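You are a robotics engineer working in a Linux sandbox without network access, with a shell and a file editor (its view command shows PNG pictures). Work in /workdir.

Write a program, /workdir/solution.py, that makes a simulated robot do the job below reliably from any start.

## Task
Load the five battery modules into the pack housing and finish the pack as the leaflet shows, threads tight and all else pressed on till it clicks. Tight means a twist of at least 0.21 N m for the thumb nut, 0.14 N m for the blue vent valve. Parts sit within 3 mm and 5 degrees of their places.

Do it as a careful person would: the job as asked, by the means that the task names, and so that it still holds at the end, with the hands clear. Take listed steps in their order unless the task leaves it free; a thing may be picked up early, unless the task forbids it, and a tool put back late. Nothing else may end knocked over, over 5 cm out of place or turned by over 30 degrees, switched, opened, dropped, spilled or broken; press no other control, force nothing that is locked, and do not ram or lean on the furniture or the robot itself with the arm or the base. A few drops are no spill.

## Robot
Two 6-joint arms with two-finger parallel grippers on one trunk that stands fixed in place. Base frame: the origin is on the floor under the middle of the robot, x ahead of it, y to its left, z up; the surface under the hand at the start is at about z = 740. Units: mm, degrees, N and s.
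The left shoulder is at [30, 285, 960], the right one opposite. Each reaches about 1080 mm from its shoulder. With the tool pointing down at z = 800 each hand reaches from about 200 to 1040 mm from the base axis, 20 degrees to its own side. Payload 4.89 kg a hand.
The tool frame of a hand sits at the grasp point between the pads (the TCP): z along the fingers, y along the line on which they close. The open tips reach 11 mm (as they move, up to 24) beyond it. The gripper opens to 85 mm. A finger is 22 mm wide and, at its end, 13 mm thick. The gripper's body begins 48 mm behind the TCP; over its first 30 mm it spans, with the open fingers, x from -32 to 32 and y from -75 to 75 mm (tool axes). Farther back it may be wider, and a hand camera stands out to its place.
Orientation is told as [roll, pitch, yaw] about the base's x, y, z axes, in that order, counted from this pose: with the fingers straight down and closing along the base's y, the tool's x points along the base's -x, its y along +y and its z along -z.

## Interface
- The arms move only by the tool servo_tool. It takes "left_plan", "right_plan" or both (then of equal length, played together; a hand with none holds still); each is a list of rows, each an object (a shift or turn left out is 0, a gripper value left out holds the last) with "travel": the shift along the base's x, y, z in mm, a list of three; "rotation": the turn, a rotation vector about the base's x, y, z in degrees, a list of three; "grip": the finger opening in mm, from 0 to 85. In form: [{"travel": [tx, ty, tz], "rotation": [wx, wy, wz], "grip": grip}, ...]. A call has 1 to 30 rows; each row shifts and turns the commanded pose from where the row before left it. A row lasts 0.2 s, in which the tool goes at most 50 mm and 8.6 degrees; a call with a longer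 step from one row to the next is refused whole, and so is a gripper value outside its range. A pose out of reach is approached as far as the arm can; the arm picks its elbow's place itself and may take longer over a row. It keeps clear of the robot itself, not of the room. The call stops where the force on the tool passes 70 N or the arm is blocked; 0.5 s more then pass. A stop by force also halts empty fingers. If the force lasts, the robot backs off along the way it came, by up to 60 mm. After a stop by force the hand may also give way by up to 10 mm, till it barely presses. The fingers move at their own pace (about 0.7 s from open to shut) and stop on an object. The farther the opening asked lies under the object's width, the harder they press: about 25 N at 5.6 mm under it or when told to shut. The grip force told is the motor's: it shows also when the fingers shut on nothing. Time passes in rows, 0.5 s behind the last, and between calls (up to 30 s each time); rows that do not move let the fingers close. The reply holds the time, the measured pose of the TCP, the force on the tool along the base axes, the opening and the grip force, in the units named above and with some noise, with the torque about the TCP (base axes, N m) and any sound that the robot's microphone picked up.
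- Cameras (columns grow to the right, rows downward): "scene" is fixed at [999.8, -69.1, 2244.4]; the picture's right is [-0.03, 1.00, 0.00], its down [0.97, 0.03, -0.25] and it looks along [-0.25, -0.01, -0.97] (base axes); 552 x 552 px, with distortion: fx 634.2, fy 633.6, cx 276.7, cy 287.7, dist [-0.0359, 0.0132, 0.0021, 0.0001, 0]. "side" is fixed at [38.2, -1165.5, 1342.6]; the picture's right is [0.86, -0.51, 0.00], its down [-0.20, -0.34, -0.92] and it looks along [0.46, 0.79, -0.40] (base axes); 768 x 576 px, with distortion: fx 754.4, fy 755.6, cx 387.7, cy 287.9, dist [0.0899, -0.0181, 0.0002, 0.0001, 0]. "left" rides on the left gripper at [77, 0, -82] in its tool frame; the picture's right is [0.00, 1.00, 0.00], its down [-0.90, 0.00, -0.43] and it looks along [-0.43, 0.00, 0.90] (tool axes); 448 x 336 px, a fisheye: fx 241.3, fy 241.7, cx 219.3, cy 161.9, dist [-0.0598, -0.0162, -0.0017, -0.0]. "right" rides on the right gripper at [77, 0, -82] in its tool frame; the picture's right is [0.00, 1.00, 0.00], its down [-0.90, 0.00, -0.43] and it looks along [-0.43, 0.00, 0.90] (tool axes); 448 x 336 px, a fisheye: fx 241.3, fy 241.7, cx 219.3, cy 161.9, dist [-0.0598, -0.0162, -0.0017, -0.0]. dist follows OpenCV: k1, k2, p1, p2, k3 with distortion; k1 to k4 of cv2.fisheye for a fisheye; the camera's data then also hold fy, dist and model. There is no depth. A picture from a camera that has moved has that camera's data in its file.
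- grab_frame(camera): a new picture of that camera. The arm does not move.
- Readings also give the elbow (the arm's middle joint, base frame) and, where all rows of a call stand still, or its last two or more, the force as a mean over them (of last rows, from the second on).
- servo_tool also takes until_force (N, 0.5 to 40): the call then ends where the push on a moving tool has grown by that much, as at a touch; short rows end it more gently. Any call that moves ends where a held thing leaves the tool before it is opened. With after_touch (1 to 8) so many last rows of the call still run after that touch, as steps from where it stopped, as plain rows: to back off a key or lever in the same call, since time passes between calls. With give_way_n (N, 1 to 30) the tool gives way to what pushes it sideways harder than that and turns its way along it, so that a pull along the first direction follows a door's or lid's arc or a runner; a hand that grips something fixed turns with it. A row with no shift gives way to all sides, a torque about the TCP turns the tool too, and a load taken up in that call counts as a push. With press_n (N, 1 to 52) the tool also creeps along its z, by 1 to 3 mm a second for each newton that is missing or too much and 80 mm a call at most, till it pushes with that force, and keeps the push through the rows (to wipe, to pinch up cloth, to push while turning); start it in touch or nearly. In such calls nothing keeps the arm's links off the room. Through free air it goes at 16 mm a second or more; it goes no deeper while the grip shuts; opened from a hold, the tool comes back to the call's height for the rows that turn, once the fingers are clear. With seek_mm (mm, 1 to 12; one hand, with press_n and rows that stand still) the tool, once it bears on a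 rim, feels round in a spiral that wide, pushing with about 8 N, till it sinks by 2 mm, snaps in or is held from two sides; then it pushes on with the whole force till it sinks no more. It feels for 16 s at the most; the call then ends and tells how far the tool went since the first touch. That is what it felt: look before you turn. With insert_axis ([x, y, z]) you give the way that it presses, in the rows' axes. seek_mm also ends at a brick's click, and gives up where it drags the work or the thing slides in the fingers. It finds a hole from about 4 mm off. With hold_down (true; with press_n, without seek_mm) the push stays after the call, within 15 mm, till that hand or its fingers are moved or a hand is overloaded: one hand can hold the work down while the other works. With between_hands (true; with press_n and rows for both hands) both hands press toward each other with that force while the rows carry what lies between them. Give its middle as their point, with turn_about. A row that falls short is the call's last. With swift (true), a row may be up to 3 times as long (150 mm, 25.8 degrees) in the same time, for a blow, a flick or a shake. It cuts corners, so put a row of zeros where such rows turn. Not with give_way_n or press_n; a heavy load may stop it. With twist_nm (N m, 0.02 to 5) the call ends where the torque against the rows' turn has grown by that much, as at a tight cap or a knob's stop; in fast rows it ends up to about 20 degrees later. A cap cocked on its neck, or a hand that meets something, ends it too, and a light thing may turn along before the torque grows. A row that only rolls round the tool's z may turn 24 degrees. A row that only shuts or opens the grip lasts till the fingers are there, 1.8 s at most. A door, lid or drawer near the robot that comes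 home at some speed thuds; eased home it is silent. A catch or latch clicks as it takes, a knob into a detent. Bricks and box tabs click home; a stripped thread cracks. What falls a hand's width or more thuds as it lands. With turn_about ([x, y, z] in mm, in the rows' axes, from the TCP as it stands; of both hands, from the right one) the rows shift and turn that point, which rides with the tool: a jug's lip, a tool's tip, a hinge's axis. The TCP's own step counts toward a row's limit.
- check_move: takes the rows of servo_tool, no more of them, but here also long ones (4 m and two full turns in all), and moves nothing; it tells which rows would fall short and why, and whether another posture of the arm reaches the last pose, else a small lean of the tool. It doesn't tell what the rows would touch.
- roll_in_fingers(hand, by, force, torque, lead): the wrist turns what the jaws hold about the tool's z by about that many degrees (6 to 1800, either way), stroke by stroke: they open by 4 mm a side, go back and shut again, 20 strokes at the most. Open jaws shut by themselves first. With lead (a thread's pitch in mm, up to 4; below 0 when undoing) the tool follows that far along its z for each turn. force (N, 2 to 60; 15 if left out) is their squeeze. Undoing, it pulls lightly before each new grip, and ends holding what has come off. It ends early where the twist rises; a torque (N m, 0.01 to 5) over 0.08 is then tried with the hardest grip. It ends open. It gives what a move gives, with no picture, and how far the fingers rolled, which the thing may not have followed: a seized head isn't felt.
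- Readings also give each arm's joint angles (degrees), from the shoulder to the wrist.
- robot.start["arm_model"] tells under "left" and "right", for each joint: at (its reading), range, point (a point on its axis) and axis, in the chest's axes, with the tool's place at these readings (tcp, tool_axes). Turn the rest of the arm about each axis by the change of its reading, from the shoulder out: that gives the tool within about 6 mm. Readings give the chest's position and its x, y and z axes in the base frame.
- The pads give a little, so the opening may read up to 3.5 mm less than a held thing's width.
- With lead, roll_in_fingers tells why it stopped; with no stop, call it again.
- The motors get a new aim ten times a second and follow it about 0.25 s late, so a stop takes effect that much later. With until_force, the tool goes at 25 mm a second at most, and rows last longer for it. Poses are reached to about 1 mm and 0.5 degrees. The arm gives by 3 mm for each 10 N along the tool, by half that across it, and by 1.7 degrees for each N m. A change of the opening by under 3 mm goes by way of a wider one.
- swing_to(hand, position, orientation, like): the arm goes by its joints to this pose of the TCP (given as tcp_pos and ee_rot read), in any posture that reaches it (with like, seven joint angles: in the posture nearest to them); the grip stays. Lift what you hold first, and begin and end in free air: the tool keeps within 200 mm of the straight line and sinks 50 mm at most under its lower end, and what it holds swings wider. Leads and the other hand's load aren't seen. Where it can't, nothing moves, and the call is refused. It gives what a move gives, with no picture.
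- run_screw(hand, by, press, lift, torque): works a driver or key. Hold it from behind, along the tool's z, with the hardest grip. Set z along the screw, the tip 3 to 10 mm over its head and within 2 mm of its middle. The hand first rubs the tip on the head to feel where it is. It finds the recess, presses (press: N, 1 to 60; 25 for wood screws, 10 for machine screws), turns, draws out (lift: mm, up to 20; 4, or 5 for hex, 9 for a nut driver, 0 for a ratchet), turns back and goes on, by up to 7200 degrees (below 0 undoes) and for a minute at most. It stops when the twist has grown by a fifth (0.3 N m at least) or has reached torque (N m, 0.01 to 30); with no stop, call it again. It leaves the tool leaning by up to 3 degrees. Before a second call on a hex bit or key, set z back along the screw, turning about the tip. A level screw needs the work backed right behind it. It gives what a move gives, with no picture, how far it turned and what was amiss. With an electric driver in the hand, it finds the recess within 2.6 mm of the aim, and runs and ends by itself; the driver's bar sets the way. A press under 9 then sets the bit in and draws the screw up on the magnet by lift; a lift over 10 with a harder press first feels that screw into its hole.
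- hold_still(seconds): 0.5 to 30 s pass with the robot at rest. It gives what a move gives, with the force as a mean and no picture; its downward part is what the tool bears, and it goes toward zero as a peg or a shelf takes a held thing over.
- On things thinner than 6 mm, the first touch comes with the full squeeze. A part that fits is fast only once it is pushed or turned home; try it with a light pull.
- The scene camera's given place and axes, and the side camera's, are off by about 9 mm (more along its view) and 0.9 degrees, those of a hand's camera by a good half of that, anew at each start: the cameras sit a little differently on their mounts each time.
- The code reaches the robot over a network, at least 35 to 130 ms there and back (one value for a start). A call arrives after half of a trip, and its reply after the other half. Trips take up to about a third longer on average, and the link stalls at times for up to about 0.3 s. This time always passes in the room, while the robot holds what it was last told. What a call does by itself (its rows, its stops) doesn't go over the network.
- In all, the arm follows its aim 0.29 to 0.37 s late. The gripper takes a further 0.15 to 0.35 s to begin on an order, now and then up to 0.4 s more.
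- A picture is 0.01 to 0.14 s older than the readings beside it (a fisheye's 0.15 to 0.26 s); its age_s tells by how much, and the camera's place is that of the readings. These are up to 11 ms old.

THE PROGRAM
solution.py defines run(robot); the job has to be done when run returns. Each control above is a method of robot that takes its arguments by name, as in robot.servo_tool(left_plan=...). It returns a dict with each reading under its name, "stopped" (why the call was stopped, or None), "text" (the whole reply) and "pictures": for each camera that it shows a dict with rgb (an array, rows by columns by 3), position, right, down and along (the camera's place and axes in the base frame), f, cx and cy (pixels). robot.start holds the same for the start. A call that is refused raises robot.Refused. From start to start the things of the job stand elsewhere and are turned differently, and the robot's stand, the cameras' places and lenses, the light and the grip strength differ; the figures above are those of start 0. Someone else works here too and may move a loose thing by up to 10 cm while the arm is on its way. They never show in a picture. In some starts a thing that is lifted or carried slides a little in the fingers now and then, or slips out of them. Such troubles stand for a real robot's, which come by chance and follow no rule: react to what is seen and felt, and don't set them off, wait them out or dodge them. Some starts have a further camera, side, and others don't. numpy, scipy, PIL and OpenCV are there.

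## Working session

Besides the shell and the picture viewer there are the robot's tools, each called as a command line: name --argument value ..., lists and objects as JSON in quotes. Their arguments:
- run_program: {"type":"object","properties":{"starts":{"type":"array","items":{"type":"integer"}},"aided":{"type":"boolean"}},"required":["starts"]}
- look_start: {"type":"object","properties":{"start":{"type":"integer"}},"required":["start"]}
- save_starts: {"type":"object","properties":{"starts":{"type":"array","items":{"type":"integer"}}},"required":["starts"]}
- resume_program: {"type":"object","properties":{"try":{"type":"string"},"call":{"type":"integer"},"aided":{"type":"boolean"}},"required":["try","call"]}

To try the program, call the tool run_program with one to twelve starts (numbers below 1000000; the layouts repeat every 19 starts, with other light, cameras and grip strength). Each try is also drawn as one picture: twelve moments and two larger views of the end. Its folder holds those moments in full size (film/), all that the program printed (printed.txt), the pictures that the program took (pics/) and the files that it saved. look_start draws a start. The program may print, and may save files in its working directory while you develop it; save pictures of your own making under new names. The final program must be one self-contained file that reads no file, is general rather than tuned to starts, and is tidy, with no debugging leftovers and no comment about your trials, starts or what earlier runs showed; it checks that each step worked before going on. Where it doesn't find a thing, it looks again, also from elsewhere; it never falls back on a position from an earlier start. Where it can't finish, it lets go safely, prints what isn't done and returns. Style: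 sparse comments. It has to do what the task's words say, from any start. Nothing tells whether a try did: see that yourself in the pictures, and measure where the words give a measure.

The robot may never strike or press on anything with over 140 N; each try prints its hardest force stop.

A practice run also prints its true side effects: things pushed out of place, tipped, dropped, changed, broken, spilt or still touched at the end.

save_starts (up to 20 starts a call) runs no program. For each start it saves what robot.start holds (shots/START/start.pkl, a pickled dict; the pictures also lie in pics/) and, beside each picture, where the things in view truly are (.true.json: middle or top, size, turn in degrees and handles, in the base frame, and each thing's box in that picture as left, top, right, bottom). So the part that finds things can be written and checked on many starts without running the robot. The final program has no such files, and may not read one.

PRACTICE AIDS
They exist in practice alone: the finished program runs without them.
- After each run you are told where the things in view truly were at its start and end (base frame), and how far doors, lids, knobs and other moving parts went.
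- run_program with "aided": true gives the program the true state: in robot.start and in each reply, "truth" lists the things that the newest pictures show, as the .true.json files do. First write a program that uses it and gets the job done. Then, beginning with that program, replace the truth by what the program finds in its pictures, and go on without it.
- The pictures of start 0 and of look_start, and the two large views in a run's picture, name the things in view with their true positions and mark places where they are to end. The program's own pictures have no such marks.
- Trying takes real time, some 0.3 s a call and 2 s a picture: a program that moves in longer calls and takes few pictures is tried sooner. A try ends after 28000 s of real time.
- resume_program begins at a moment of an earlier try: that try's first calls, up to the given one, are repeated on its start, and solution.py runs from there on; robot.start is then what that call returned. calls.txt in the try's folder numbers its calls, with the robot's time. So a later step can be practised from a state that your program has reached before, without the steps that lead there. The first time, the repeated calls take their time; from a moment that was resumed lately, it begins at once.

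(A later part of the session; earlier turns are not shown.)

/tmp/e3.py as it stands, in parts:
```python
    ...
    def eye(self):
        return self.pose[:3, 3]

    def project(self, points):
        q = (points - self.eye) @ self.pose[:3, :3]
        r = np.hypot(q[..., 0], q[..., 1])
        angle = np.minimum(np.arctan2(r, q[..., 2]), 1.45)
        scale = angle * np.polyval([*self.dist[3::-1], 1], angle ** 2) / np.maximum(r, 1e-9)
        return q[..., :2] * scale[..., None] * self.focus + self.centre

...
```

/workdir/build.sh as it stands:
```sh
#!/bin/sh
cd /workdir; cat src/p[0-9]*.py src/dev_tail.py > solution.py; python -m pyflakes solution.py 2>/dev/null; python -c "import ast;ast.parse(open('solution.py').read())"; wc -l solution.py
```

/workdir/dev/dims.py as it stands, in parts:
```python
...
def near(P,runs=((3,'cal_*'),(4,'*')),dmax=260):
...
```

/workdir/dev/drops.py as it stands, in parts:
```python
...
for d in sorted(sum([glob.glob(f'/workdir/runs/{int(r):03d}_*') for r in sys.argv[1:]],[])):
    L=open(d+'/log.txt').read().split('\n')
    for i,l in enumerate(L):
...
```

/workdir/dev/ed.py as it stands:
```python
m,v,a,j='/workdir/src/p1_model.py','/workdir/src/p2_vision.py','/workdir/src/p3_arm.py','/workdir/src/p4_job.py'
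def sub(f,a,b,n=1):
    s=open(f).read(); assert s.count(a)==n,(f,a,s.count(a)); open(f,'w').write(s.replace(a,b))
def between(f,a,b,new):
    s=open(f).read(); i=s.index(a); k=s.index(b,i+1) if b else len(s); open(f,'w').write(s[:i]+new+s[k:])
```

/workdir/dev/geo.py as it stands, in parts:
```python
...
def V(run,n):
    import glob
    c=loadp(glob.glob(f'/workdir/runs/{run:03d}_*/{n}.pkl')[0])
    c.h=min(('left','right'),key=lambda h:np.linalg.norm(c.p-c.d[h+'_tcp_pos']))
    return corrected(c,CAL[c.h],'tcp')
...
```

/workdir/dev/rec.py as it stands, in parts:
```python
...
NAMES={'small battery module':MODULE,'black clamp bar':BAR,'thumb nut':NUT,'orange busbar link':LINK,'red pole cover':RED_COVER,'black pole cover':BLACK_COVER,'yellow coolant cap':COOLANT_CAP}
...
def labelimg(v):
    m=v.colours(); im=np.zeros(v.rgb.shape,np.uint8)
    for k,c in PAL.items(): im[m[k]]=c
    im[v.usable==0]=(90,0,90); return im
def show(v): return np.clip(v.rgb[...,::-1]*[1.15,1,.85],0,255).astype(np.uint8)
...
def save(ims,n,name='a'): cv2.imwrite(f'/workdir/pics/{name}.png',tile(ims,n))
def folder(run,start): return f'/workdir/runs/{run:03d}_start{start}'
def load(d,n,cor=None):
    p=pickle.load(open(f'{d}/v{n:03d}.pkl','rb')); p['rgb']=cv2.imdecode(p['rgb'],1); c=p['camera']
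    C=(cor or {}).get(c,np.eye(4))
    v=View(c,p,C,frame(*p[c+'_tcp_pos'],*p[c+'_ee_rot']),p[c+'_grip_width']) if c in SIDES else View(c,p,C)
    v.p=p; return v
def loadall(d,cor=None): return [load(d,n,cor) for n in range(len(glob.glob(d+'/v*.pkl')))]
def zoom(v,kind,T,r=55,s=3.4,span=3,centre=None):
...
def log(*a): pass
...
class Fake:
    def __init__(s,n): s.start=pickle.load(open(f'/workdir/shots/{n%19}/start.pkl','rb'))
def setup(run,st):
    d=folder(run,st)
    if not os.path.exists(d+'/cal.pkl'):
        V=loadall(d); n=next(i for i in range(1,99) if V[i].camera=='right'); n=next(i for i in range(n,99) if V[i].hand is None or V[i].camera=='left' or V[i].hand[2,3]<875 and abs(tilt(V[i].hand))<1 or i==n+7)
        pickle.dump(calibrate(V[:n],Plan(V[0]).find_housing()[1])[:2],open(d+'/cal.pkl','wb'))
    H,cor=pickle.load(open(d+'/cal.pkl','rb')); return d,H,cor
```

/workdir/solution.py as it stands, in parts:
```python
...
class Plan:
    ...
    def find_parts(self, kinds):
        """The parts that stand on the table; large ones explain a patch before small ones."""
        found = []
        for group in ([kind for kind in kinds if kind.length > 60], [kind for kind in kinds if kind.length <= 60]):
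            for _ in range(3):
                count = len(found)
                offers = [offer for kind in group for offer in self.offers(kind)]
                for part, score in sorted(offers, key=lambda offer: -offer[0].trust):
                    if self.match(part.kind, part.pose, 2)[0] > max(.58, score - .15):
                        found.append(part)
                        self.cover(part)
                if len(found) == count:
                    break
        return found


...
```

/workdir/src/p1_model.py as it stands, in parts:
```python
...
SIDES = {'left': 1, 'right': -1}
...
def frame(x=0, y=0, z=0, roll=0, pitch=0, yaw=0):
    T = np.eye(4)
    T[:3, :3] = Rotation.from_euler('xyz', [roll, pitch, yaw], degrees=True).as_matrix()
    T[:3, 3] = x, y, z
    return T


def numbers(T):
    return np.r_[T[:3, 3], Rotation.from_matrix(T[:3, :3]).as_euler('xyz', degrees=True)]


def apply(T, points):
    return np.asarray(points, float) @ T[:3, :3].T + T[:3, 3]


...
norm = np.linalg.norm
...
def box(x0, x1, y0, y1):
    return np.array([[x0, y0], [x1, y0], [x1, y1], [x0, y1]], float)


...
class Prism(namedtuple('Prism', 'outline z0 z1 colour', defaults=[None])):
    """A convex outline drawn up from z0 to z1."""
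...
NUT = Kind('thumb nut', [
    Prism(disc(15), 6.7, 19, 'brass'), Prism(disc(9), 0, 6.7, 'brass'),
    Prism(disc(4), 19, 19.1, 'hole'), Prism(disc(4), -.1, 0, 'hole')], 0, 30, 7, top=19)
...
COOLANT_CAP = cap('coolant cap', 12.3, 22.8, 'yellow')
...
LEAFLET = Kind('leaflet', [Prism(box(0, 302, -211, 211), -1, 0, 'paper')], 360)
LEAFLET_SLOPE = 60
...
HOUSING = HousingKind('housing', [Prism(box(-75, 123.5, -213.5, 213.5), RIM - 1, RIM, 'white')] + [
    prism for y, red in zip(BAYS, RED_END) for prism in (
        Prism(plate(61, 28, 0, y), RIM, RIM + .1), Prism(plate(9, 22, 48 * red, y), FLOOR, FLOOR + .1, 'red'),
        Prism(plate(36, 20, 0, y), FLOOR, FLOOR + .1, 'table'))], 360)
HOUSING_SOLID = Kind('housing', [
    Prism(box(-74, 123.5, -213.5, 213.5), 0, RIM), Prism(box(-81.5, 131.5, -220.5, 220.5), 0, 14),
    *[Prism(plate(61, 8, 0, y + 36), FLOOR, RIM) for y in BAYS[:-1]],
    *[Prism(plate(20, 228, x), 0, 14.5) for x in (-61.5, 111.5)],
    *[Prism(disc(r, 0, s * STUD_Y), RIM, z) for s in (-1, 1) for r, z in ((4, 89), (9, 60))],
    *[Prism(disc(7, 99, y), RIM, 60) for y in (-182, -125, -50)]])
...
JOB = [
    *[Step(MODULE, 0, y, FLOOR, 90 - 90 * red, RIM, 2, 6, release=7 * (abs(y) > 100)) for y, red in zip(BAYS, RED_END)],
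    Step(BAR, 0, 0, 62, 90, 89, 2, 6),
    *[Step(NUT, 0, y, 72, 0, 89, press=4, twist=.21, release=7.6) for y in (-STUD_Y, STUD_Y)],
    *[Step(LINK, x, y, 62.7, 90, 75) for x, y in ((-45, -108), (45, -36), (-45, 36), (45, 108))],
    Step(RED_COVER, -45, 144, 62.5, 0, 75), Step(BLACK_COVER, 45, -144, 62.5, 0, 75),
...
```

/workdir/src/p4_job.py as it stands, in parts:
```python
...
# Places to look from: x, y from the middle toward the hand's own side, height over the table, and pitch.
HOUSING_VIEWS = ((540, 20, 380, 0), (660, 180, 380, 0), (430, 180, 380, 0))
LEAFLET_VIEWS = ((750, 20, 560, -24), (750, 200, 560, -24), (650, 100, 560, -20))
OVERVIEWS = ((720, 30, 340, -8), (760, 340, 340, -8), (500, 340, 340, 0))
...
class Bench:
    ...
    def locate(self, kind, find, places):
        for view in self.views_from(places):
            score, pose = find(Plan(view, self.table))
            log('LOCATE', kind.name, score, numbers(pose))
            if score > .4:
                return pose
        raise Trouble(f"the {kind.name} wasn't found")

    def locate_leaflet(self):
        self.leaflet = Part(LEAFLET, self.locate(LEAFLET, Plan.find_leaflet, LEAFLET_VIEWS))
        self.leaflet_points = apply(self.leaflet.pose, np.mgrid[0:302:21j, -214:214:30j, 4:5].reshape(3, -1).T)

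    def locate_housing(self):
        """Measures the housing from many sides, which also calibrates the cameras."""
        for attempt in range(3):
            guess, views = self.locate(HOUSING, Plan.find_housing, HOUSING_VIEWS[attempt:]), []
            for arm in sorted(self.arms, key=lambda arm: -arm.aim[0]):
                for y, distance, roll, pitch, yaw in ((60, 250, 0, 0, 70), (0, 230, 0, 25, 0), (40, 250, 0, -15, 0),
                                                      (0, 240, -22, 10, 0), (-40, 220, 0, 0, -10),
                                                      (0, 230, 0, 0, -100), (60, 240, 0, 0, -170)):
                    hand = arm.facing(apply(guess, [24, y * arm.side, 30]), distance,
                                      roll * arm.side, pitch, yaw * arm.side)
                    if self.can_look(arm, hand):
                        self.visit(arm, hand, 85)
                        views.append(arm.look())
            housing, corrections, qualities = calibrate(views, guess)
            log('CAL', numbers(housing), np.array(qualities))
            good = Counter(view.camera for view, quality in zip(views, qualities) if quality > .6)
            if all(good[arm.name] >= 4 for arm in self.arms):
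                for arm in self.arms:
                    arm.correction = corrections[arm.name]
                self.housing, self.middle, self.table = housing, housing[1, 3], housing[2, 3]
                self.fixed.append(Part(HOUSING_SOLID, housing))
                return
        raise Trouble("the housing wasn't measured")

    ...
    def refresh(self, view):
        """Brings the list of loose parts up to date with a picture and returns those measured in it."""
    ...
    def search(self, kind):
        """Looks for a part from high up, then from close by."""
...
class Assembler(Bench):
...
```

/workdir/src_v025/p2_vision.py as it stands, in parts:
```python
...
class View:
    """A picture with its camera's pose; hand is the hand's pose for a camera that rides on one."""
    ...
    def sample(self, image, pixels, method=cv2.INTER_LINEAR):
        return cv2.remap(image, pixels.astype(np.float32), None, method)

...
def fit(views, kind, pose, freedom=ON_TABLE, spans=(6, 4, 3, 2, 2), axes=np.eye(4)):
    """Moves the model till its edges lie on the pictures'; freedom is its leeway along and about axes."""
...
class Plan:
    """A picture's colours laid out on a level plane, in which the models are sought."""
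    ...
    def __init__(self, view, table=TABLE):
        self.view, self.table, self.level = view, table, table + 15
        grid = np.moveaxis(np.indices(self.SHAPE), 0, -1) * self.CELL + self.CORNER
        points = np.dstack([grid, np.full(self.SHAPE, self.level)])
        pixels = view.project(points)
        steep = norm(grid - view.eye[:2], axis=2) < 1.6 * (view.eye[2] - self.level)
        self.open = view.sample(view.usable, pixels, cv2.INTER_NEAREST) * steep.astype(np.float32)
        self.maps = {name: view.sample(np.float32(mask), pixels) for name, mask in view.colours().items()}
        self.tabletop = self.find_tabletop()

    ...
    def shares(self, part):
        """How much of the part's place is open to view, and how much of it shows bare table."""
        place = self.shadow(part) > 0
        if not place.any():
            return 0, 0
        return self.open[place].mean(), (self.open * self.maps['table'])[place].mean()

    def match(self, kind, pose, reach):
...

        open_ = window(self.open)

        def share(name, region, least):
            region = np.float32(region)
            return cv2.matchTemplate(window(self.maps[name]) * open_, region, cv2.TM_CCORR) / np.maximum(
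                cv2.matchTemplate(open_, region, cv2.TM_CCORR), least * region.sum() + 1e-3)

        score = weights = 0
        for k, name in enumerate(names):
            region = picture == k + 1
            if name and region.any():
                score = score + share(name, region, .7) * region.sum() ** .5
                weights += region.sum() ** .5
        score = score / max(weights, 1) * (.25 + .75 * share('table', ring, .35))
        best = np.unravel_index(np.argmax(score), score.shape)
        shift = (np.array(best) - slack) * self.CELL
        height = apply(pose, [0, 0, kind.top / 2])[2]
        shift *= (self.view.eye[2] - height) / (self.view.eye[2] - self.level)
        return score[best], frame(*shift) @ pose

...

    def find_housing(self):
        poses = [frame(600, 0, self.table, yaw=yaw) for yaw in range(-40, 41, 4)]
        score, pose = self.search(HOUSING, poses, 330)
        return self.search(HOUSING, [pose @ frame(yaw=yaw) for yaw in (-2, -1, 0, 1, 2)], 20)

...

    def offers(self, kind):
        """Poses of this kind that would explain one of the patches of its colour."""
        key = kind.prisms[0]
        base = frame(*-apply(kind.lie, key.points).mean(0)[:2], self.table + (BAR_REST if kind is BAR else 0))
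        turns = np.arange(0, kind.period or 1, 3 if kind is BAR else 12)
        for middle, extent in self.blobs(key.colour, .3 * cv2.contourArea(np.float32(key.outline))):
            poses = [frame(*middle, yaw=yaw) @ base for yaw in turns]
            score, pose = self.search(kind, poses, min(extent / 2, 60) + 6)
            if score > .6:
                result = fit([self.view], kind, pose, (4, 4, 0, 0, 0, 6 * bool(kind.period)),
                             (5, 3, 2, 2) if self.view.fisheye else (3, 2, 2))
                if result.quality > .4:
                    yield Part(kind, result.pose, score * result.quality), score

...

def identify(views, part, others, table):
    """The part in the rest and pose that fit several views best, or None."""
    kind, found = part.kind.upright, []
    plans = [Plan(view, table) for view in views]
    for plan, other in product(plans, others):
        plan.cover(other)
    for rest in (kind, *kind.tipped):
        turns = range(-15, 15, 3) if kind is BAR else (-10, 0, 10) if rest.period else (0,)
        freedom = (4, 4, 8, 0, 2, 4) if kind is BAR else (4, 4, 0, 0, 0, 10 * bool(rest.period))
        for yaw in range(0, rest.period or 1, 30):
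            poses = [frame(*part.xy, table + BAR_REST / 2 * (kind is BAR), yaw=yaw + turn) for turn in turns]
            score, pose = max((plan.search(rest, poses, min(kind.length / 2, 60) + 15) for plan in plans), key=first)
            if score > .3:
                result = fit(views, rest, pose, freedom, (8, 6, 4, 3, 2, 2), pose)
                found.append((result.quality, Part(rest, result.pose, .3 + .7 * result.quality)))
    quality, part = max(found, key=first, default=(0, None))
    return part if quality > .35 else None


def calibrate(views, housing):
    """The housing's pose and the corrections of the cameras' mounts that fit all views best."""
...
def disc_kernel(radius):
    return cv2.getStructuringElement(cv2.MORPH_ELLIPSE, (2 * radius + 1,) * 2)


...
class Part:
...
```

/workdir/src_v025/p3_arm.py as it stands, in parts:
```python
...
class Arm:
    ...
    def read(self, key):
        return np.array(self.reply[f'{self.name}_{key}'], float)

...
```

```bash
cd /workdir/dev; grep -H "^LOCATE\|^CAL\|^BEAR" ../runs/029_*/log.txt | sed 's/..\/runs\/029_start//; s/.log.txt//' | cut -c1-170
python - <<'EOF'
import sys; sys.path.insert(0,'.')
from ed import *
sub('rec.py',"v=View(c,p,C,frame(*p[c+'_tcp_pos'],*p[c+'_ee_rot']),p[c+'_grip_width']) if c in SIDES else View(c,p,C)","v=View(c,p,C,frame(*p[c+'_tcp_pos'],*p[c+'_ee_rot']),p[c+'_grip_width'])")
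between('rec.py',"def setup(run,st):",None,'''def setup(run,st):
    d=folder(run,st)
    if not os.path.exists(d+'/cal.pkl'):
        L=open(d+'/log.txt').read().split('\\n'); a=max(i for i,l in enumerate(L) if l.startswith('LOCATE housing')); b=max(i for i,l in enumerate(L) if l.startswith('CAL'))
        V=[load(d,int(l.split()[2])) for l in L[a:b] if ' view ' in l]
        pickle.dump(calibrate(V,frame(*eval(L[a][L[a].index('['):])))[:2],open(d+'/cal.pkl','wb'))
    H,cor=pickle.load(open(d+'/cal.pkl','rb')); return d,H,cor
def truths(st):
    T={}
    for f in glob.glob(f'/workdir/shots/{st%19}/pics/*.true.json'):
        j=json.load(open(f))
        for t in (j if isinstance(j,list) else j['things']): T[t['name'],tuple(t['centre'])]=t
    return list(T.values())
''')
EOF
cat > t34.py <<'EOF'
from rec import *
run=int(sys.argv[1])
for d in sorted(glob.glob(f'/workdir/runs/{run:03d}_*')):
    st=int(d.split('start')[-1]); P=[]
    for l in open(d+'/log.txt'):
        if l.startswith('PART'):
            P.append((l[5:l.index('[')-1],np.array(eval(l[l.index('['):l.index(']')+1])),float(l.split()[-1])))
    T=truths(st); err=[]
    for name,p,tr in P:
        c=[t for t in T if t['name'] in NAMES and NAMES[t['name']].name==name]
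        if c:
            e=min(norm(np.array(t['centre'][:2])-p[:2]) for t in c); err.append(e)
            if e>4 or tr<.5: print('   ',name,p,tr,round(e,1))
        elif tr<.5: print('   ',name,p,tr)
    print(st,'max err',np.round(max(err),1),'missing',Counter(s.kind.name for s in JOB)-Counter(p[0] for p in P),'extra',Counter(p[0] for p in P)-Counter(s.kind.name for s in JOB))
EOF
python t34.py 29
```

```text
1003:LOCATE leaflet 0.62 [984.08, 58.25, 740.0, 0.0, -60.0, -3.2]
1003:LOCATE housing 0.44 [639.28, -35.14, 740.0, 0.0, 0.0, -1.0]
1003:CAL [634.91, -29.96, 739.75, 0.0, 0.0, 0.03] [0.97, 0.99, 0.91, 0.93, 0.93, 1.0, 0.98, 0.98, 0.98, 0.91, 0.95, 0.93, 0.97, 0.97]
1003:LOCATE leaflet 0.64 [986.25, 58.07, 739.75, -0.0, -60.0, -2.65]
1003:BEARINGS [634.91, -29.96, 739.75, 0.0, 0.0, 0.03] [986.25, 58.07, 739.75, -0.0, -60.0, -2.65] 1315
1006:LOCATE leaflet 0.49 [932.71, 14.35, 740.0, 0.0, -60.0, -3.63]
1006:LOCATE housing 0.73 [579.33, 64.08, 740.0, 0.0, 0.0, 0.0]
1006:CAL [584.92, 70.2, 740.17, 0.0, 0.0, 0.02] [0.94, 0.96, 0.89, 0.95, 0.9, 0.96, 0.97, 0.93, 0.98, 0.91, 0.94, 0.93, 1.0, 0.98]
1006:LOCATE leaflet 0.5 [933.67, 18.29, 740.17, -0.0, -60.0, -3.03]
1006:BEARINGS [584.92, 70.2, 740.17, 0.0, 0.0, 0.02] [933.67, 18.29, 740.17, -0.0, -60.0, -3.03] 1290
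34:LOCATE leaflet 0.42 [946.73, -39.73, 740.0, 0.0, -60.0, 35.67]
34:LOCATE housing 0.6 [637.2, -31.0, 740.0, 0.0, 0.0, 0.0]
34:CAL [634.95, -30.03, 739.99, 0.0, 0.0, 0.02] [0.98, 0.98, 0.9, 0.93, 0.94, 1.0, 0.98, 0.93, 0.97, 0.9, 0.96, 0.91, 0.94, 0.97]
34:LOCATE leaflet 0.54 [985.43, 58.58, 739.99, 0.0, -60.0, -2.71]
34:BEARINGS [634.95, -30.03, 739.99, 0.0, 0.0, 0.02] [985.43, 58.58, 739.99, 0.0, -60.0, -2.71] 1264
35:LOCATE leaflet 0.49 [833.88, 39.68, 740.0, -0.0, -60.0, -6.54]
35:LOCATE housing 0.82 [486.31, 66.15, 740.0, 0.0, 0.0, 0.0]
35:CAL [484.94, 69.98, 740.03, 0.0, 0.0, -0.01] [0.97, 0.98, 0.88, 0.96, 0.89, 0.96, 0.98, 0.97, 0.99, 0.88, 0.95, 0.93, 1.0, 0.97]
35:LOCATE leaflet 0.5 [831.52, 42.39, 740.03, 0.0, -60.0, -6.22]
35:BEARINGS [484.94, 69.98, 740.03, 0.0, 0.0, -0.01] [831.52, 42.39, 740.03, 0.0, -60.0, -6.22] 1350
43:LOCATE leaflet 0.45 [946.78, 169.99, 740.0, -0.0, -60.0, -4.4]
43:LOCATE housing 0.58 [587.6, 64.09, 740.0, 0.0, 0.0, 1.0]
43:CAL [584.93, 70.26, 740.0, 0.0, 0.0, -0.03] [0.98, 0.97, 0.9, 0.95, 0.95, 1.0, 0.97, 0.96, 0.97, 0.9, 0.96, 0.91, 0.97, 0.98]
43:LOCATE leaflet 0.36 [882.17, 236.56, 740.0, 0.0, -60.0, -29.19]
43:LOCATE leaflet 0.36 [897.68, 271.1, 740.0, -0.0, -60.0, -31.63]
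43:LOCATE leaflet 0.52 [944.22, 177.16, 740.0, -0.0, -60.0, -5.23]
43:BEARINGS [584.93, 70.26, 740.0, 0.0, 0.0, -0.03] [944.22, 177.16, 740.0, -0.0, -60.0, -5.23] 1315
44:LOCATE leaflet 0.46 [804.13, 37.36, 740.0, -0.0, -60.0, -3.56]
44:LOCATE housing 0.59 [473.91, 26.87, 740.0, 0.0, 0.0, -1.0]
44:CAL [484.95, 19.91, 740.3, 0.0, 0.0, 0.1] [0.93, 0.99, 0.89, 0.92, 0.91, 1.0, 0.97, 0.95, 0.98, 0.87, 0.96, 0.93, 0.97, 0.97]
44:LOCATE leaflet 0.46 [815.85, 26.12, 740.3, 0.0, -60.0, -2.97]
44:BEARINGS [484.95, 19.91, 740.3, 0.0, 0.0, 0.1] [815.85, 26.12, 740.3, 0.0, -60.0, -2.97] 1348
    link [ 743.46 -375.47   96.16] 0.48 0.7
1003 max err 2.8 missing Counter() extra Counter()
    coolant cap [ 919.61 -269.17    0.  ] 0.51 220.4
    clamp bar [778.77  48.48  91.45] 0.69 11.5
1006 max err 220.4 missing Counter({'thumb nut': 1}) extra Counter({'coolant cap': 1})
    link [ 742.9  -376.24   96.24] 0.48 1.7
34 max err 2.2 missing Counter() extra Counter()
    coolant cap [765.75  58.01   0.  ] 0.49 332.5
35 max err 332.5 missing Counter({'thumb nut': 1}) extra Counter({'coolant cap': 1})
    coolant cap [818.38 330.15   0.  ] 0.47 171.7
43 max err 171.7 missing Counter({'thumb nut': 1}) extra Counter({'coolant cap': 1})
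44 max err 2.5 missing Counter() extra Counter()
```

```bash
cd /workdir/dev; cat > t35.py <<'EOF'
from rec import *
d,H,cor=setup(29,1006); V=loadall(d,cor); print(len(V))
ims=[show(V[i]) for i in (0,1,16,17,18,19,20,21,22)]
d,H,cor=setup(29,34); ims+=[show(load(d,0)),labelimg(load(d,0))]
d,H,cor=setup(29,43); ims+=[show(load(d,16))]
save(ims,4)
EOF
python t35.py
```

```text
23
```

View /workdir/pics/a.png

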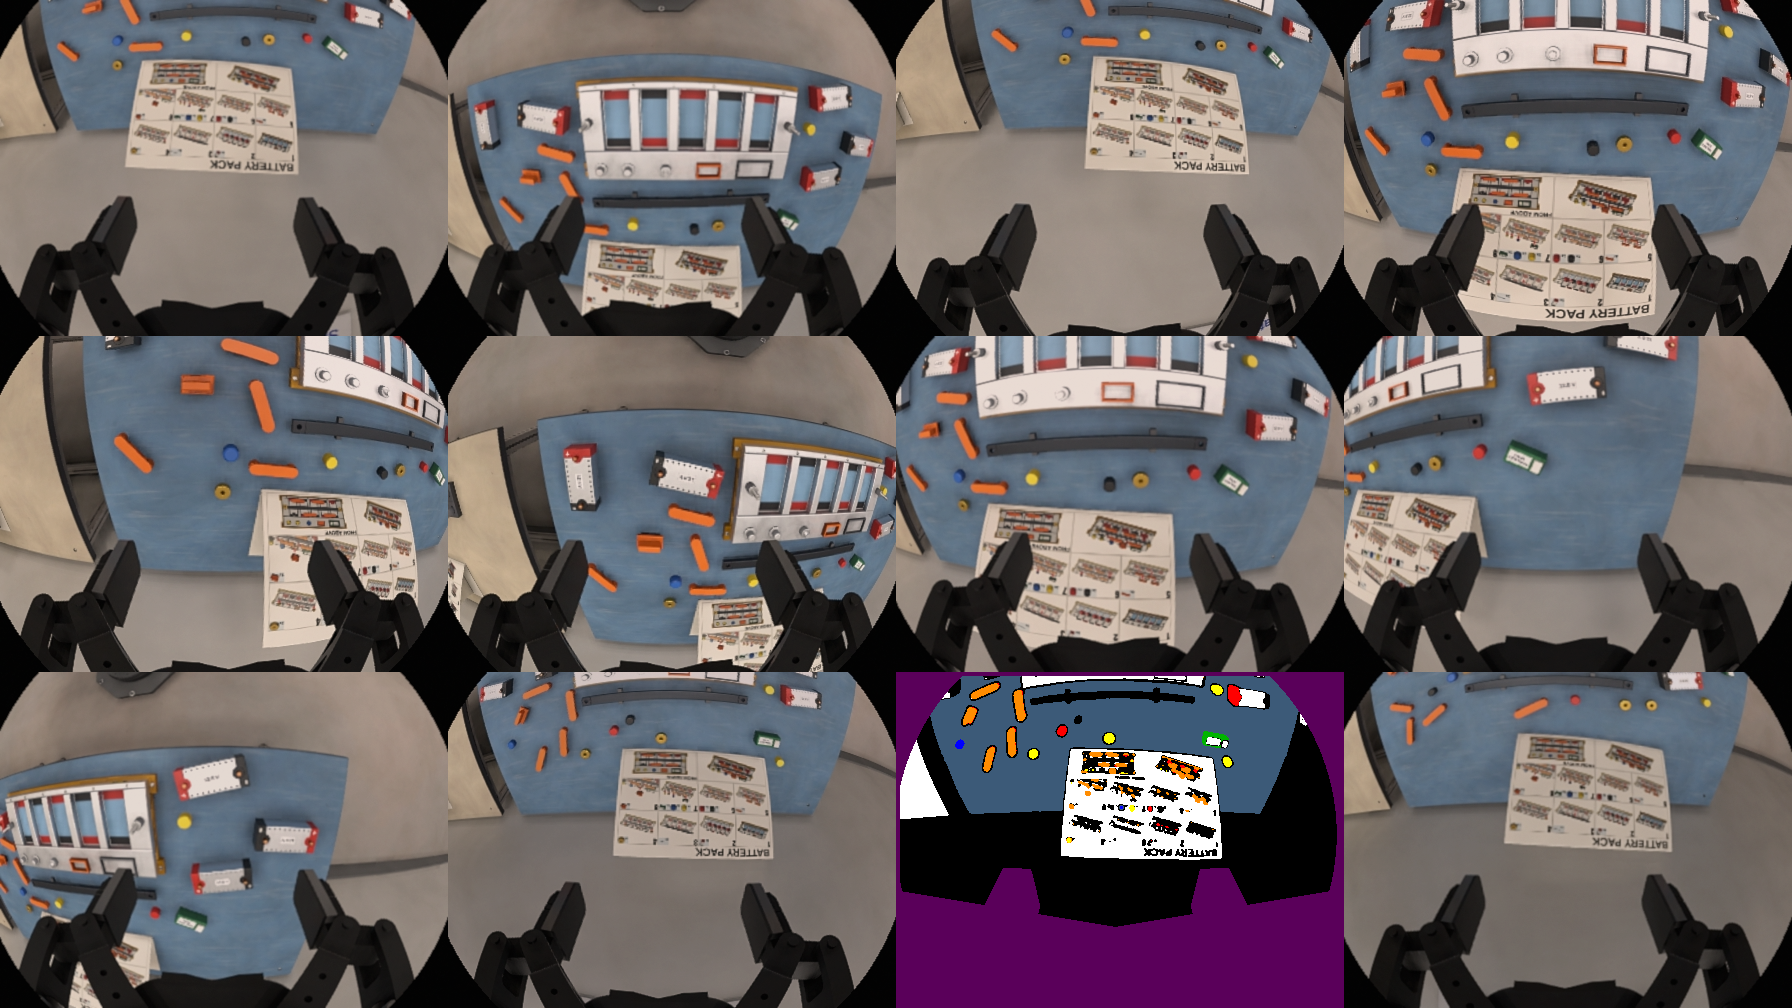

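```bash
cd /workdir; cat > /tmp/e4.py <<'EOF'
import sys; sys.path.insert(0,'/workdir/dev')
from ed import *
between(v,"    def find_housing(self):","    def offers(self, kind):","")
sub(v,"def identify(views, part, others, table):",'''def find_housing(view, table):
    """How well the housing fits the picture, and its pose."""
    plan = Plan(view, table)
    _, pose = plan.search(HOUSING, [frame(600, 0, table, yaw=yaw) for yaw in range(-40, 41, 4)], 330)
    _, pose = plan.search(HOUSING, [pose @ frame(yaw=yaw) for yaw in (-2, -1, 0, 1, 2)], 20)
    return fit([view], HOUSING, pose, (8, 8, 8, 1, 1, 2)).quality, pose


def find_leaflet(view, table):
    """The same for the leaflet, which has paper inside its rim and table around its foot."""
    colours, options = view.colours(), []
    inside = Prism(box(10, 292, -201, 201), 0, 0).points[::8]
    outside = Prism(box(-14, 316, -225, 225), 0, 0).points[::5]
    places = np.mgrid[700:1150:10, -350:350:10, 0:1].reshape(3, -1).T
    for yaw in range(-36, 37, 3):
        pose = frame(z=table, pitch=-LEAFLET_SLOPE, yaw=yaw)
        paper, around = (view.sample(colours[name] * view.usable, view.project(places[:, None] + apply(pose, points)))
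                         for name, points in (('paper', inside), ('table', outside[outside[:, 0] < 120])))
        score = paper.mean(1) * around.mean(1)
        options.append((score.max(), frame(*places[score.argmax()]) @ pose))
    found = fit([view], LEAFLET, max(options, key=first)[1], spans=(8, 6, 4, 3, 2))
    return found.quality, found.pose


def identify(views, part, others, table):''')
sub(v,"steep = norm(grid - view.eye[:2], axis=2) < 1.6 * (view.eye[2] - self.level)","near = norm(grid - view.eye[:2], axis=2) < min(420, 1.6 * (view.eye[2] - self.level))")
sub(v,"* steep.astype(np.float32)","* near.astype(np.float32)")
sub(j,"score, pose = find(Plan(view, self.table))","score, pose = find(view, self.table)")
sub(j,"Plan.find_leaflet","find_leaflet")
sub(j,"Plan.find_housing","find_housing")
sub(j,"HOUSING_VIEWS = ((540, 20, 380, 0), (660, 180, 380, 0), (430, 180, 380, 0))","HOUSING_VIEWS = ((580, 20, 440, 0), (680, 160, 440, 0), (460, 160, 440, 0))")
sub(j,"LEAFLET_VIEWS = ((750, 20, 560, -24), (750, 200, 560, -24), (650, 100, 560, -20))","LEAFLET_VIEWS = ((720, 20, 480, -15), (750, 200, 520, -20), (620, 100, 520, -15))")
EOF
python /tmp/e4.py; cd dev; cat > t36.py <<'EOF'
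from rec import *
for st in (43,44,34,35,1006,1003):
    d,H,cor=setup(29,st); V=loadall(d,cor); n=len(V)
    out=[]
    for i in [0]+list(range(16,n-6))+[n-6,n-3,1]:
        t=time.time(); q,p=find_leaflet(V[i],H[2,3]); out.append(f'{q:.2f} {numbers(p)[[0,1,5]].round(0).tolist()}')
    print(st,round(time.time()-t,1),'L',*out)
    print('   H',*[f'{q:.2f} {numbers(p)[[0,1,5]].round(0).tolist()}' for q,p in (find_housing(load(d,i),740) for i in (1,0,n-1,n-2))])
    b=Assembler(Fake(st)); b.table,b.housing=H[2,3],H; b.fixed.append(Part(HOUSING_SOLID,H))
    b.leaflet=Part(LEAFLET,find_leaflet(V[n-7],b.table)[1])
    b.tabletop=np.max([Plan(v,b.table).tabletop for v in V[-6:]],0)
    for v in V[-6:]: b.refresh(v)
    T=truths(st); err=[]
    for p in b.loose:
        c=[t for t in T if NAMES.get(t['name']) is p.kind]
        if c:
            e=min(norm(np.array(t['centre'][:2])-p.xy) for t in c); err.append(e)
            if e>4 or p.trust<.5: print('      ',p.kind.name,p.xy,round(p.trust,2),round(e,1))
    have=Counter(p.kind.name for p in b.loose); want=Counter(s.kind.name for s in JOB)
    print('   parts',round(max(err),1),dict(want-have),dict(have-want),cv2.erode(b.tabletop,disc_kernel(40))[::10,::10].sum())
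EOF
python t36.py
```

```text
43 1.2 L 0.94 [943.0, 179.0, -5.0] 0.97 [943.0, 179.0, -5.0] 0.99 [943.0, 178.0, -5.0] 0.98 [944.0, 177.0, -5.0] 0.88 [945.0, 178.0, -5.0] 0.83 [944.0, 179.0, -5.0] 0.13 [721.0, -198.0, 12.0]
   H 0.91 [588.0, 64.0, 1.0] 0.21 [879.0, 160.0, 3.0] 0.53 [575.0, -77.0, 0.0] 0.11 [876.0, -6.0, 7.0]
       black pole cover [718.92 344.41] 0.27 605.0
   parts 605.0 {} {'black pole cover': 1} 1071
44 0.8 L 0.91 [816.0, 26.0, -3.0] 0.92 [816.0, 26.0, -3.0] 0.82 [817.0, 25.0, -3.0] 0.79 [816.0, 26.0, -3.0] 0.79 [818.0, 26.0, -3.0]
   H 0.95 [474.0, 27.0, -1.0] 0.23 [766.0, 45.0, -9.0] 0.52 [478.0, -108.0, -3.0] 0.15 [766.0, -108.0, 2.0]
   parts 2.5 {} {} 1178
34 0.8 L 1.00 [986.0, 59.0, -2.0] 1.00 [985.0, 59.0, -3.0] 0.73 [986.0, 58.0, -3.0] 0.82 [988.0, 59.0, -3.0] 0.25 [728.0, 200.0, -15.0]
   H 0.95 [637.0, -31.0, 0.0] 0.20 [918.0, 45.0, 7.0] 0.49 [639.0, -174.0, 1.0] 0.57 [639.0, -172.0, 0.0]
       coolant cap [940.22 -40.04] 0.55 326.7
       link [ 742.88 -376.24] 0.48 1.7
   parts 326.7 {'thumb nut': 1} {'coolant cap': 1} 967
35 0.8 L 0.96 [830.0, 41.0, -6.0] 0.99 [832.0, 42.0, -6.0] 0.85 [832.0, 40.0, -7.0] 0.84 [831.0, 39.0, -6.0] 0.51 [815.0, -110.0, -6.0]
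   H 0.97 [486.0, 66.0, 0.0] 0.15 [875.0, -160.0, -6.0] 0.97 [484.0, 66.0, -1.0] 0.13 [810.0, 156.0, -40.0]
       coolant cap [767.04  57.8 ] 0.5 333.6
   parts 333.6 {'thumb nut': 1} {'coolant cap': 1} 1259
1006 0.7 L 0.99 [933.0, 17.0, -3.0] 0.97 [934.0, 18.0, -3.0] 0.85 [936.0, 20.0, -3.0] 0.82 [934.0, 18.0, -3.0] 0.22 [705.0, -77.0, -17.0]
   H 0.94 [579.0, 64.0, 0.0] 0.12 [901.0, 183.0, 8.0] 0.30 [569.0, 209.0, 6.0] 0.12 [880.0, 127.0, -1.0]
   parts 2.1 {} {} 1061
1003 0.8 L 0.99 [986.0, 59.0, -2.0] 0.99 [986.0, 58.0, -3.0] 0.98 [987.0, 58.0, -3.0] 0.91 [988.0, 60.0, -3.0] 0.75 [989.0, 59.0, -2.0]
   H 0.93 [639.0, -35.0, -1.0] 0.20 [916.0, 45.0, 6.0] 0.20 [641.0, -311.0, 0.0] 0.57 [635.0, -160.0, -1.0]
       link [ 743.45 -375.48] 0.48 0.7
   parts 2.8 {} {} 899
```

```bash
cd /workdir; sed -i 's/            if score > .4:\r\?$/            if score > .7:/' src/p4_job.py; grep -n "score > .7" src/p4_job.py; cd dev; cat > t37.py <<'EOF'
from rec import *
ims=[]
for st in (43,44,34,35,1006,1003):
    d,H,cor=setup(29,st); V=loadall(d,cor); T=[t for t in truths(st) if NAMES.get(t['name']) in (NUT,COOLANT_CAP)]
    for t in T:
        row=[]
        for v in V[-6:]:
            pl=Plan(v,H[2,3]); pose=frame(*t['centre'][:2],H[2,3]); part=Part(NAMES[t['name']],pose)
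            if pl.shares(part)[0]<.9: continue
            r=[]
            for k in (NUT,COOLANT_CAP):
                s,p=pl.search(k,[pose],10); f=fit([v],k,p,(4,4,0,0,0,0),(3,2,2)); r.append((s,f.quality))
            wrong=(r[0][0]*r[0][1]>r[1][0]*r[1][1])!=(part.kind is NUT)
            if wrong or min(r[part.kind is not NUT])<.6: row.append(f"{'!!' if wrong else ''}N{r[0][0]:.2f}/{r[0][1]:.2f} C{r[1][0]:.2f}/{r[1][1]:.2f} d{norm(pose[:3,3]-v.eye):.0f}"); ims.append(zoom(v,part.kind,pose,r=16,s=7))
        if row: print(st,t['name'][:6],*row,sep=' | ')
save(ims[:24],8)
EOF
python t37.py
```

```text
127:            if score > .7:
44 | thumb  | !!N0.73/0.65 C0.75/0.69 d565
34 | thumb  | !!N0.76/0.70 C0.75/0.71 d517
34 | thumb  | !!N0.73/0.74 C0.82/0.74 d577
35 | thumb  | !!N0.76/0.63 C0.72/0.69 d553
1003 | thumb  | !!N0.75/0.68 C0.78/0.66 d559
```

View /workdir/pics/a.png

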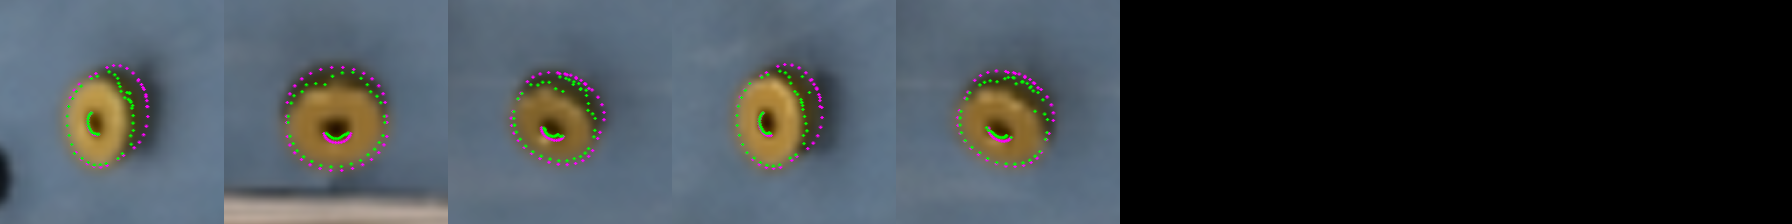

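```bash
cd /workdir; cat > /tmp/e5.py <<'EOF'
import sys; sys.path.insert(0,'/workdir/dev')
from ed import *
sub(v,"""        score = weights = 0
        for k, name in enumerate(names):
            region = picture == k + 1
            if name and region.any():
                score = score + share(name, region, .7) * region.sum() ** .5
                weights += region.sum() ** .5
""","""        score = weights = 0
        for k, name in enumerate(names):
            region = picture == k + 1
            if name and region.any():
                weight = region.sum() ** .5 * (4 if name == 'solid' and not kind.roll else 1)
                score, weights = score + weight * share(name, region, .7), weights + weight
""")
EOF
python /tmp/e5.py; cd dev; sed -i 's/if wrong or min(r\[part.kind is not NUT\])<.6:/if wrong or min(r[part.kind is not NUT])<.7 or abs(r[0][0]*r[0][1]-r[1][0]*r[1][1])<.08:/' t37.py; python t37.py
```

```text
43 | thumb  | N0.80/0.72 C0.82/0.61 d496
44 | thumb  | N0.83/0.67 C0.51/0.00 d417 | N0.76/0.74 C0.84/0.62 d512 | N0.78/0.71 C0.81/0.67 d517
44 | thumb  | !!N0.73/0.65 C0.80/0.69 d565 | N0.77/0.69 C0.80/0.62 d519
34 | thumb  | N0.68/0.72 C0.66/0.65 d527 | N0.76/0.70 C0.73/0.71 d517
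34 | thumb  | !!N0.73/0.74 C0.85/0.72 d577 | !!N0.76/0.70 C0.82/0.67 d523
35 | thumb  | !!N0.76/0.63 C0.77/0.65 d553
1006 | thumb  | N0.78/0.72 C0.78/0.65 d524
1003 | thumb  | !!N0.75/0.68 C0.85/0.66 d559
```

```bash
cd /workdir; cat > /tmp/e6.py <<'EOF'
import sys; sys.path.insert(0,'/workdir/dev')
from ed import *
sub(v,"""        score = weights = 0
        for k, name in enumerate(names):
            region = picture == k + 1
            if name and region.any():
                weight = region.sum() ** .5 * (4 if name == 'solid' and not kind.roll else 1)
                score, weights = score + weight * share(name, region, .7), weights + weight
""","""        score = weights = 0
        for k, name in enumerate(names):
            region = picture == k + 1
            if name and region.any():
                score = score + share(name, region, .7) * region.sum() ** .5
                weights += region.sum() ** .5
""")
EOF
python /tmp/e6.py; cd dev; cat > t38.py <<'EOF'
from rec import *
R={NUT:[],COOLANT_CAP:[]}
for st in (43,44,34,35,1006,1003):
    d,H,cor=setup(29,st); V=loadall(d,cor); T=[t for t in truths(st) if NAMES.get(t['name']) in (NUT,COOLANT_CAP)]
    for v in V[2:]:
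        pl=Plan(v,H[2,3])
        for t in T:
            pose=frame(*t['centre'][:2],H[2,3]); part=Part(NAMES[t['name']],pose)
            if pl.shares(part)[0]<.9: continue
            r=[]
            for k in (NUT,COOLANT_CAP):
                s,p=pl.search(k,[pose],10); f=fit([v],k,p,(4,4,0,0,0,0),(3,2,2) if v.eye[2]>1090 else (5,3,2,2)); r+=[s,f.quality]
            R[part.kind].append([r[0]*r[1]/(r[2]*r[3]+1e-3),*r])
for k,a in R.items():
    a=np.array(a); a=a[np.argsort(a[:,0])]; print(k.name,len(a)); print(a[:6] if k is NUT else a[-8:])
EOF
python t38.py
```

```text
thumb nut 65
[[0.87 0.72 0.76 0.7  0.9 ]
 [0.89 0.77 0.76 0.69 0.96]
 [0.89 0.73 0.74 0.82 0.74]
 [0.9  0.66 0.74 0.66 0.82]
 [0.93 0.73 0.65 0.75 0.69]
 [0.94 0.72 0.74 0.67 0.84]]
coolant cap 64
[[0.4  0.46 0.24 0.42 0.65]
 [0.6  0.36 0.15 0.2  0.45]
 [0.82 0.32 0.35 0.24 0.58]
 [0.89 0.32 0.38 0.23 0.58]
 [0.93 0.33 0.35 0.23 0.53]
 [1.53 0.28 0.4  0.15 0.46]
 [1.81 0.29 0.32 0.11 0.45]
 [2.74 0.24 0.41 0.09 0.4 ]]
```

```bash
cd /workdir; cat > /tmp/e7.py <<'EOF'
import sys; sys.path.insert(0,'/workdir/dev')
from ed import *
sub(v,'''        found = []
        for group in (''','''        def rank(offer):
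            # Seen at a slant, a nut's face can pass for a cap, but a cap not for a nut.
            return -offer[0].trust * (1.5 if offer[0].kind is NUT else 1)

        found = []
        for group in (''')
sub(v,"sorted(offers, key=lambda offer: -offer[0].trust)","sorted(offers, key=rank)")
EOF
python /tmp/e7.py; cd dev; python t36.py | grep -v "^   H\| L "; cd ..; ./build.sh; python -m pyflakes solution.py; python - <<'EOF'
print([i+1 for i,l in enumerate(open('/workdir/solution.py')) if len(l)>121 and 'log(' not in l])
EOF
```

```text
       black pole cover [718.92 344.41] 0.27 605.0
   parts 605.0 {} {'black pole cover': 1} 1071
   parts 2.5 {} {} 1178
       link [ 742.88 -376.24] 0.48 1.7
   parts 2.0 {} {} 967
       thumb nut [766.41  59.21] 0.47 0.6
   parts 2.2 {} {} 1259
   parts 2.1 {} {} 1061
       link [ 743.45 -375.48] 0.48 0.7
   parts 2.8 {} {} 899
1607 solution.py
[455, 1195, 1576, 1583, 1597]
python3.13: No module named pyflakes
```

```bash
cd /workdir/runs; grep -B7 -A5 "TROUBLE the arm fell" 025_start37/log.txt | cut -c1-210; echo; grep -B10 "TROUBLE the service" 025_start41/log.txt | cut -c1-170; grep "^PROBE service" 025_*/log.txt | cut -c1-150;  echo; grep -B12 -A3 "TROUBLE stopped" 025_start42/log.txt | cut -c1-200
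```

```text
   #528 921.3 r 1 584.3 268.3 844.5 R -0.1 0.0 166.6 F 2.6 -0.7 1.5 M -0.03 0.0 0.03 g 29.6 26.0 
   #529 922.3 r 1 584.0 268.5 844.4 R -0.1 0.0 163.3 F -0.3 -0.8 2.1 M 0.0 0.0 -0.01 g 29.3 25.5 
   #530 923.2 r 1 584.0 268.5 844.3 R -0.1 0.1 160.2 F 0.1 0.3 3.0 M 0.03 -0.02 0.25 g 28.9 26.5 
   #531 924.2 r 1 583.9 268.6 844.1 R -0.1 0.1 156.7 F -0.6 0.2 2.7 M 0.0 0.04 0.41 g 29.1 25.6 
   #532 925.1 r 1 583.8 268.7 843.9 R -0.1 0.1 153.2 F 0.8 0.4 1.8 M 0.02 0.0 0.28 g 29.7 26.0 
TIGHT thumb nut [0.39, 0.24, 0.3, 0.22, 0.2, 0.11, 0.03, -0.01, 0.25, 0.41, 0.28]
   #533 926.1 r 1 583.8 268.7 843.9 R -0.1 0.1 153.1 F 0.6 1.2 1.6 M -0.03 0.0 0.21 g 29.7 25.9 
TROUBLE the arm fell short
   #534 927.0 r 1 583.8 268.7 843.9 R -0.1 0.1 153.0 F 0.1 1.3 1.2 M 0.04 -0.09 0.19 g 29.7 25.7 
   #535 928.4 r 1 584.2 268.3 843.3 R -0.1 0.1 152.5 F -0.3 0.0 0.7 M -0.03 -0.01 -0.03 g 36.1 0.1 
   #536 930.0 r 1 584.2 268.3 843.4 R -0.1 0.1 152.5 F -0.7 0.6 0.2 M 0.0 -0.01 -0.03 g 38.1 0.0 
   #537 931.0 r 1 584.9 267.1 842.3 R -0.1 0.1 152.5 F 0.3 0.3 -0.4 M 0.0 0.02 0.01 g 38.1 0.0 
   #538 931.9 r 1 584.9 267.1 842.3 R -0.1 0.1 152.5 F 1.0 0.3 0.0 M -0.01 0.0 0.01 g 38.1 0.1 

   #855 1412.8 r 3 685.1 155.9 847.1 R -0.3 -0.1 -90.2 F 0.4 -0.3 -0.3 M 0.05 -0.01 -0.01 g 14.2 22.7 
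   #856 1414.2 r 3 684.7 155.0 844.1 R -0.2 -0.1 -90.2 F 0.0 0.9 -0.1 M 0.0 -0.03 -0.01 g 14.2 23.4 
   #857 1416.7 r 9 685.1 156.0 840.1 R -0.2 -0.3 -90.0 F -3.8 -2.1 3.4 M -0.02 0.17 0.06 g 14.2 23.8 
PROBE service plug [0.0, 0.0] [1.1, 0.15, -1.0, -0.2, -0.1, 0.01] [-3.85, -1.9, 3.3, -0.02, 0.2, 0.06]
   #858 1418.4 r 7 684.8 155.8 839.9 R 0.0 -0.2 -90.1 F -1.2 -0.3 1.4 M 0.03 0.04 0.03 g 14.2 23.9 stopped in row 6 (right hand): the force on the tool changed by as much
LOWER service plug 10.8
   #859 1420.1 r 8 684.7 155.8 839.9 R 0.0 -0.2 -90.1 F -0.9 -0.1 1.5 M 0.02 0.04 0.04 g 14.2 23.6 stopped in row 5 (right hand): the force on the tool changed by as much
LOWER service plug 10.8
   #860 1421.7 r 8 684.7 155.7 839.9 R 0.0 -0.2 -90.1 F 0.1 -0.4 0.2 M 0.02 0.02 -0.01 g 14.2 23.9 stopped in row 5 (right hand): the force on the tool changed by as much
LOWER service plug 10.8
TROUBLE the service plug sticks on its way in
025_start33/log.txt:PROBE service plug [0.0, 0.0] [0.81, -0.29, -4.6, 0.2, 0.2, 0.15] [-1.6, -0.57, -0.52, -0.02, 0.08, -0.04]
025_start34/log.txt:PROBE service plug [0.0, 0.0] [0.57, -0.33, -3.0, -0.3, 0.0, -0.07] [-0.57, -0.57, -0.33, 0.02, -0.01, 0.03]
025_start35/log.txt:PROBE service plug [0.0, 0.0] [-0.17, -0.01, -4.5, -0.3, 0.1, 0.45] [1.1, 0.75, -0.48, 0.04, -0.06, 0.0]
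025_start36/log.txt:PROBE service plug [0.0, 0.0] [0.4, 0.3, -4.4, 0.1, 0.1, 0.24] [-0.78, -1.95, 0.45, -0.1, -0.02, 0.03]
025_start37/log.txt:PROBE service plug [0.0, 0.0] [0.65, 0.49, -3.7, 0.0, 0.0, -0.09] [-1.18, -0.23, -0.13, -0.02, 0.01, -0.02]
025_start39/log.txt:PROBE service plug [0.0, 0.0] [0.34, 0.38, -2.8, 0.2, 0.0, -0.16] [0.32, -0.35, 0.88, 0.01, -0.02, -0.02]
025_start40/log.txt:PROBE service plug [0.0, 0.0] [0.05, -0.33, -3.2, 0.1, -0.1, -0.13] [0.35, -0.52, -0.2, 0.02, 0.0, 0.0]
025_start41/log.txt:PROBE service plug [0.0, 0.0] [1.1, 0.15, -1.0, -0.2, -0.1, 0.01] [-3.85, -1.9, 3.3, -0.02, 0.2, 0.06]
025_start41/log.txt:PROBE service plug [0.0, 0.0] [0.6, -0.03, -4.4, 0.0, 0.0, 0.01] [-0.43, -1.03, 0.43, 0.02, -0.01, 0.0]
025_start42/log.txt:PROBE service plug [0.0, 0.0] [-0.17, 0.59, -3.1, 0.0, 0.2, 0.04] [-0.25, -0.55, 0.2, -0.06, -0.02, 0.02]
025_start45/log.txt:PROBE service plug [0.0, 0.0] [-0.82, -0.19, -4.1, 0.2, -0.1, 0.15] [3.15, -1.12, 1.32, -0.02, -0.09, 0.04]

   #866 1451.7 r 2 798.5 -476.4 864.2 R -0.1 -0.3 -24.1 F -0.1 -0.3 0.4 M 0.02 -0.02 0.0 g 85.2 0.0 
   #867 view 81 right
   #868 1453.3 r 1 799.6 -478.7 864.7 R 0.0 0.0 -26.2 F 0.1 -0.5 -0.3 M 0.03 0.0 -0.02 g 85.2 0.1 
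   #869 1455.2 r 1 799.6 -478.7 864.7 R 0.0 0.0 -26.3 F -0.6 -0.4 -0.5 M -0.03 0.01 0.02 g 22.8 0.1 
   #870 1459.2 r 16 799.9 -479.1 789.7 R 0.0 0.0 -26.3 F -0.6 -0.7 0.9 M 0.04 0.04 -0.01 g 22.8 0.1 
   #871 1460.8 r 1 799.9 -479.1 789.8 R 0.0 0.0 -26.3 F 0.0 0.6 -0.5 M 0.01 0.01 -0.02 g 14.0 26.9 
   #872 1462.0 r 2 799.9 -479.1 789.8 R 0.0 0.0 -26.3 F 0.9 0.7 0.0 M 0.0 0.04 -0.02 g 14.0 26.8 
   #873 1463.2 r 2 799.9 -479.1 789.8 R 0.0 0.0 -26.3 F -0.2 -0.2 0.5 M -0.03 -0.03 -0.02 g 14.0 26.9 
   #874 view 82 right
GRIP service plug 0 True [0.03, 0.0, -49.36, 0.0, 0.0, 180.0] seen [0.59, -0.18, 0.21, -0.0, -0.14, -0.02] 0.75 0.72
   #875 1465.2 r 5 799.3 -478.7 890.1 R 0.0 0.0 -26.3 F -0.1 0.2 -1.3 M 0.01 -0.02 0.03 g 14.0 27.0 
   #876 1468.3 r 13 703.2 -30.7 888.8 R -0.2 -0.2 -78.3 F -0.7 0.8 0.2 M -0.04 -0.01 0.03 g 2.5 0.0 heard: thud | stopped in row 13 (right hand): the held thing left the tool; the commanded pose is no
TROUBLE stopped in row 13 (right hand): the held thing left the tool; the commanded pose is now the measured one
   #877 1469.5 r 2 703.5 -33.5 889.0 R -0.2 -0.3 -78.1 F -0.2 0.9 -0.6 M 0.03 -0.01 0.0 g 2.5 0.0 
DROP service plug [703.39, -33.81, 839.65, 0.2, 0.3, 101.9]
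   #878 1471.2 r 1 704.1 -36.4 889.1 R -0.2 -0.3 -78.0 F 0.1 0.6 -0.3 M 0.0 -0.02 0.04 g 85.2 0.1 
```

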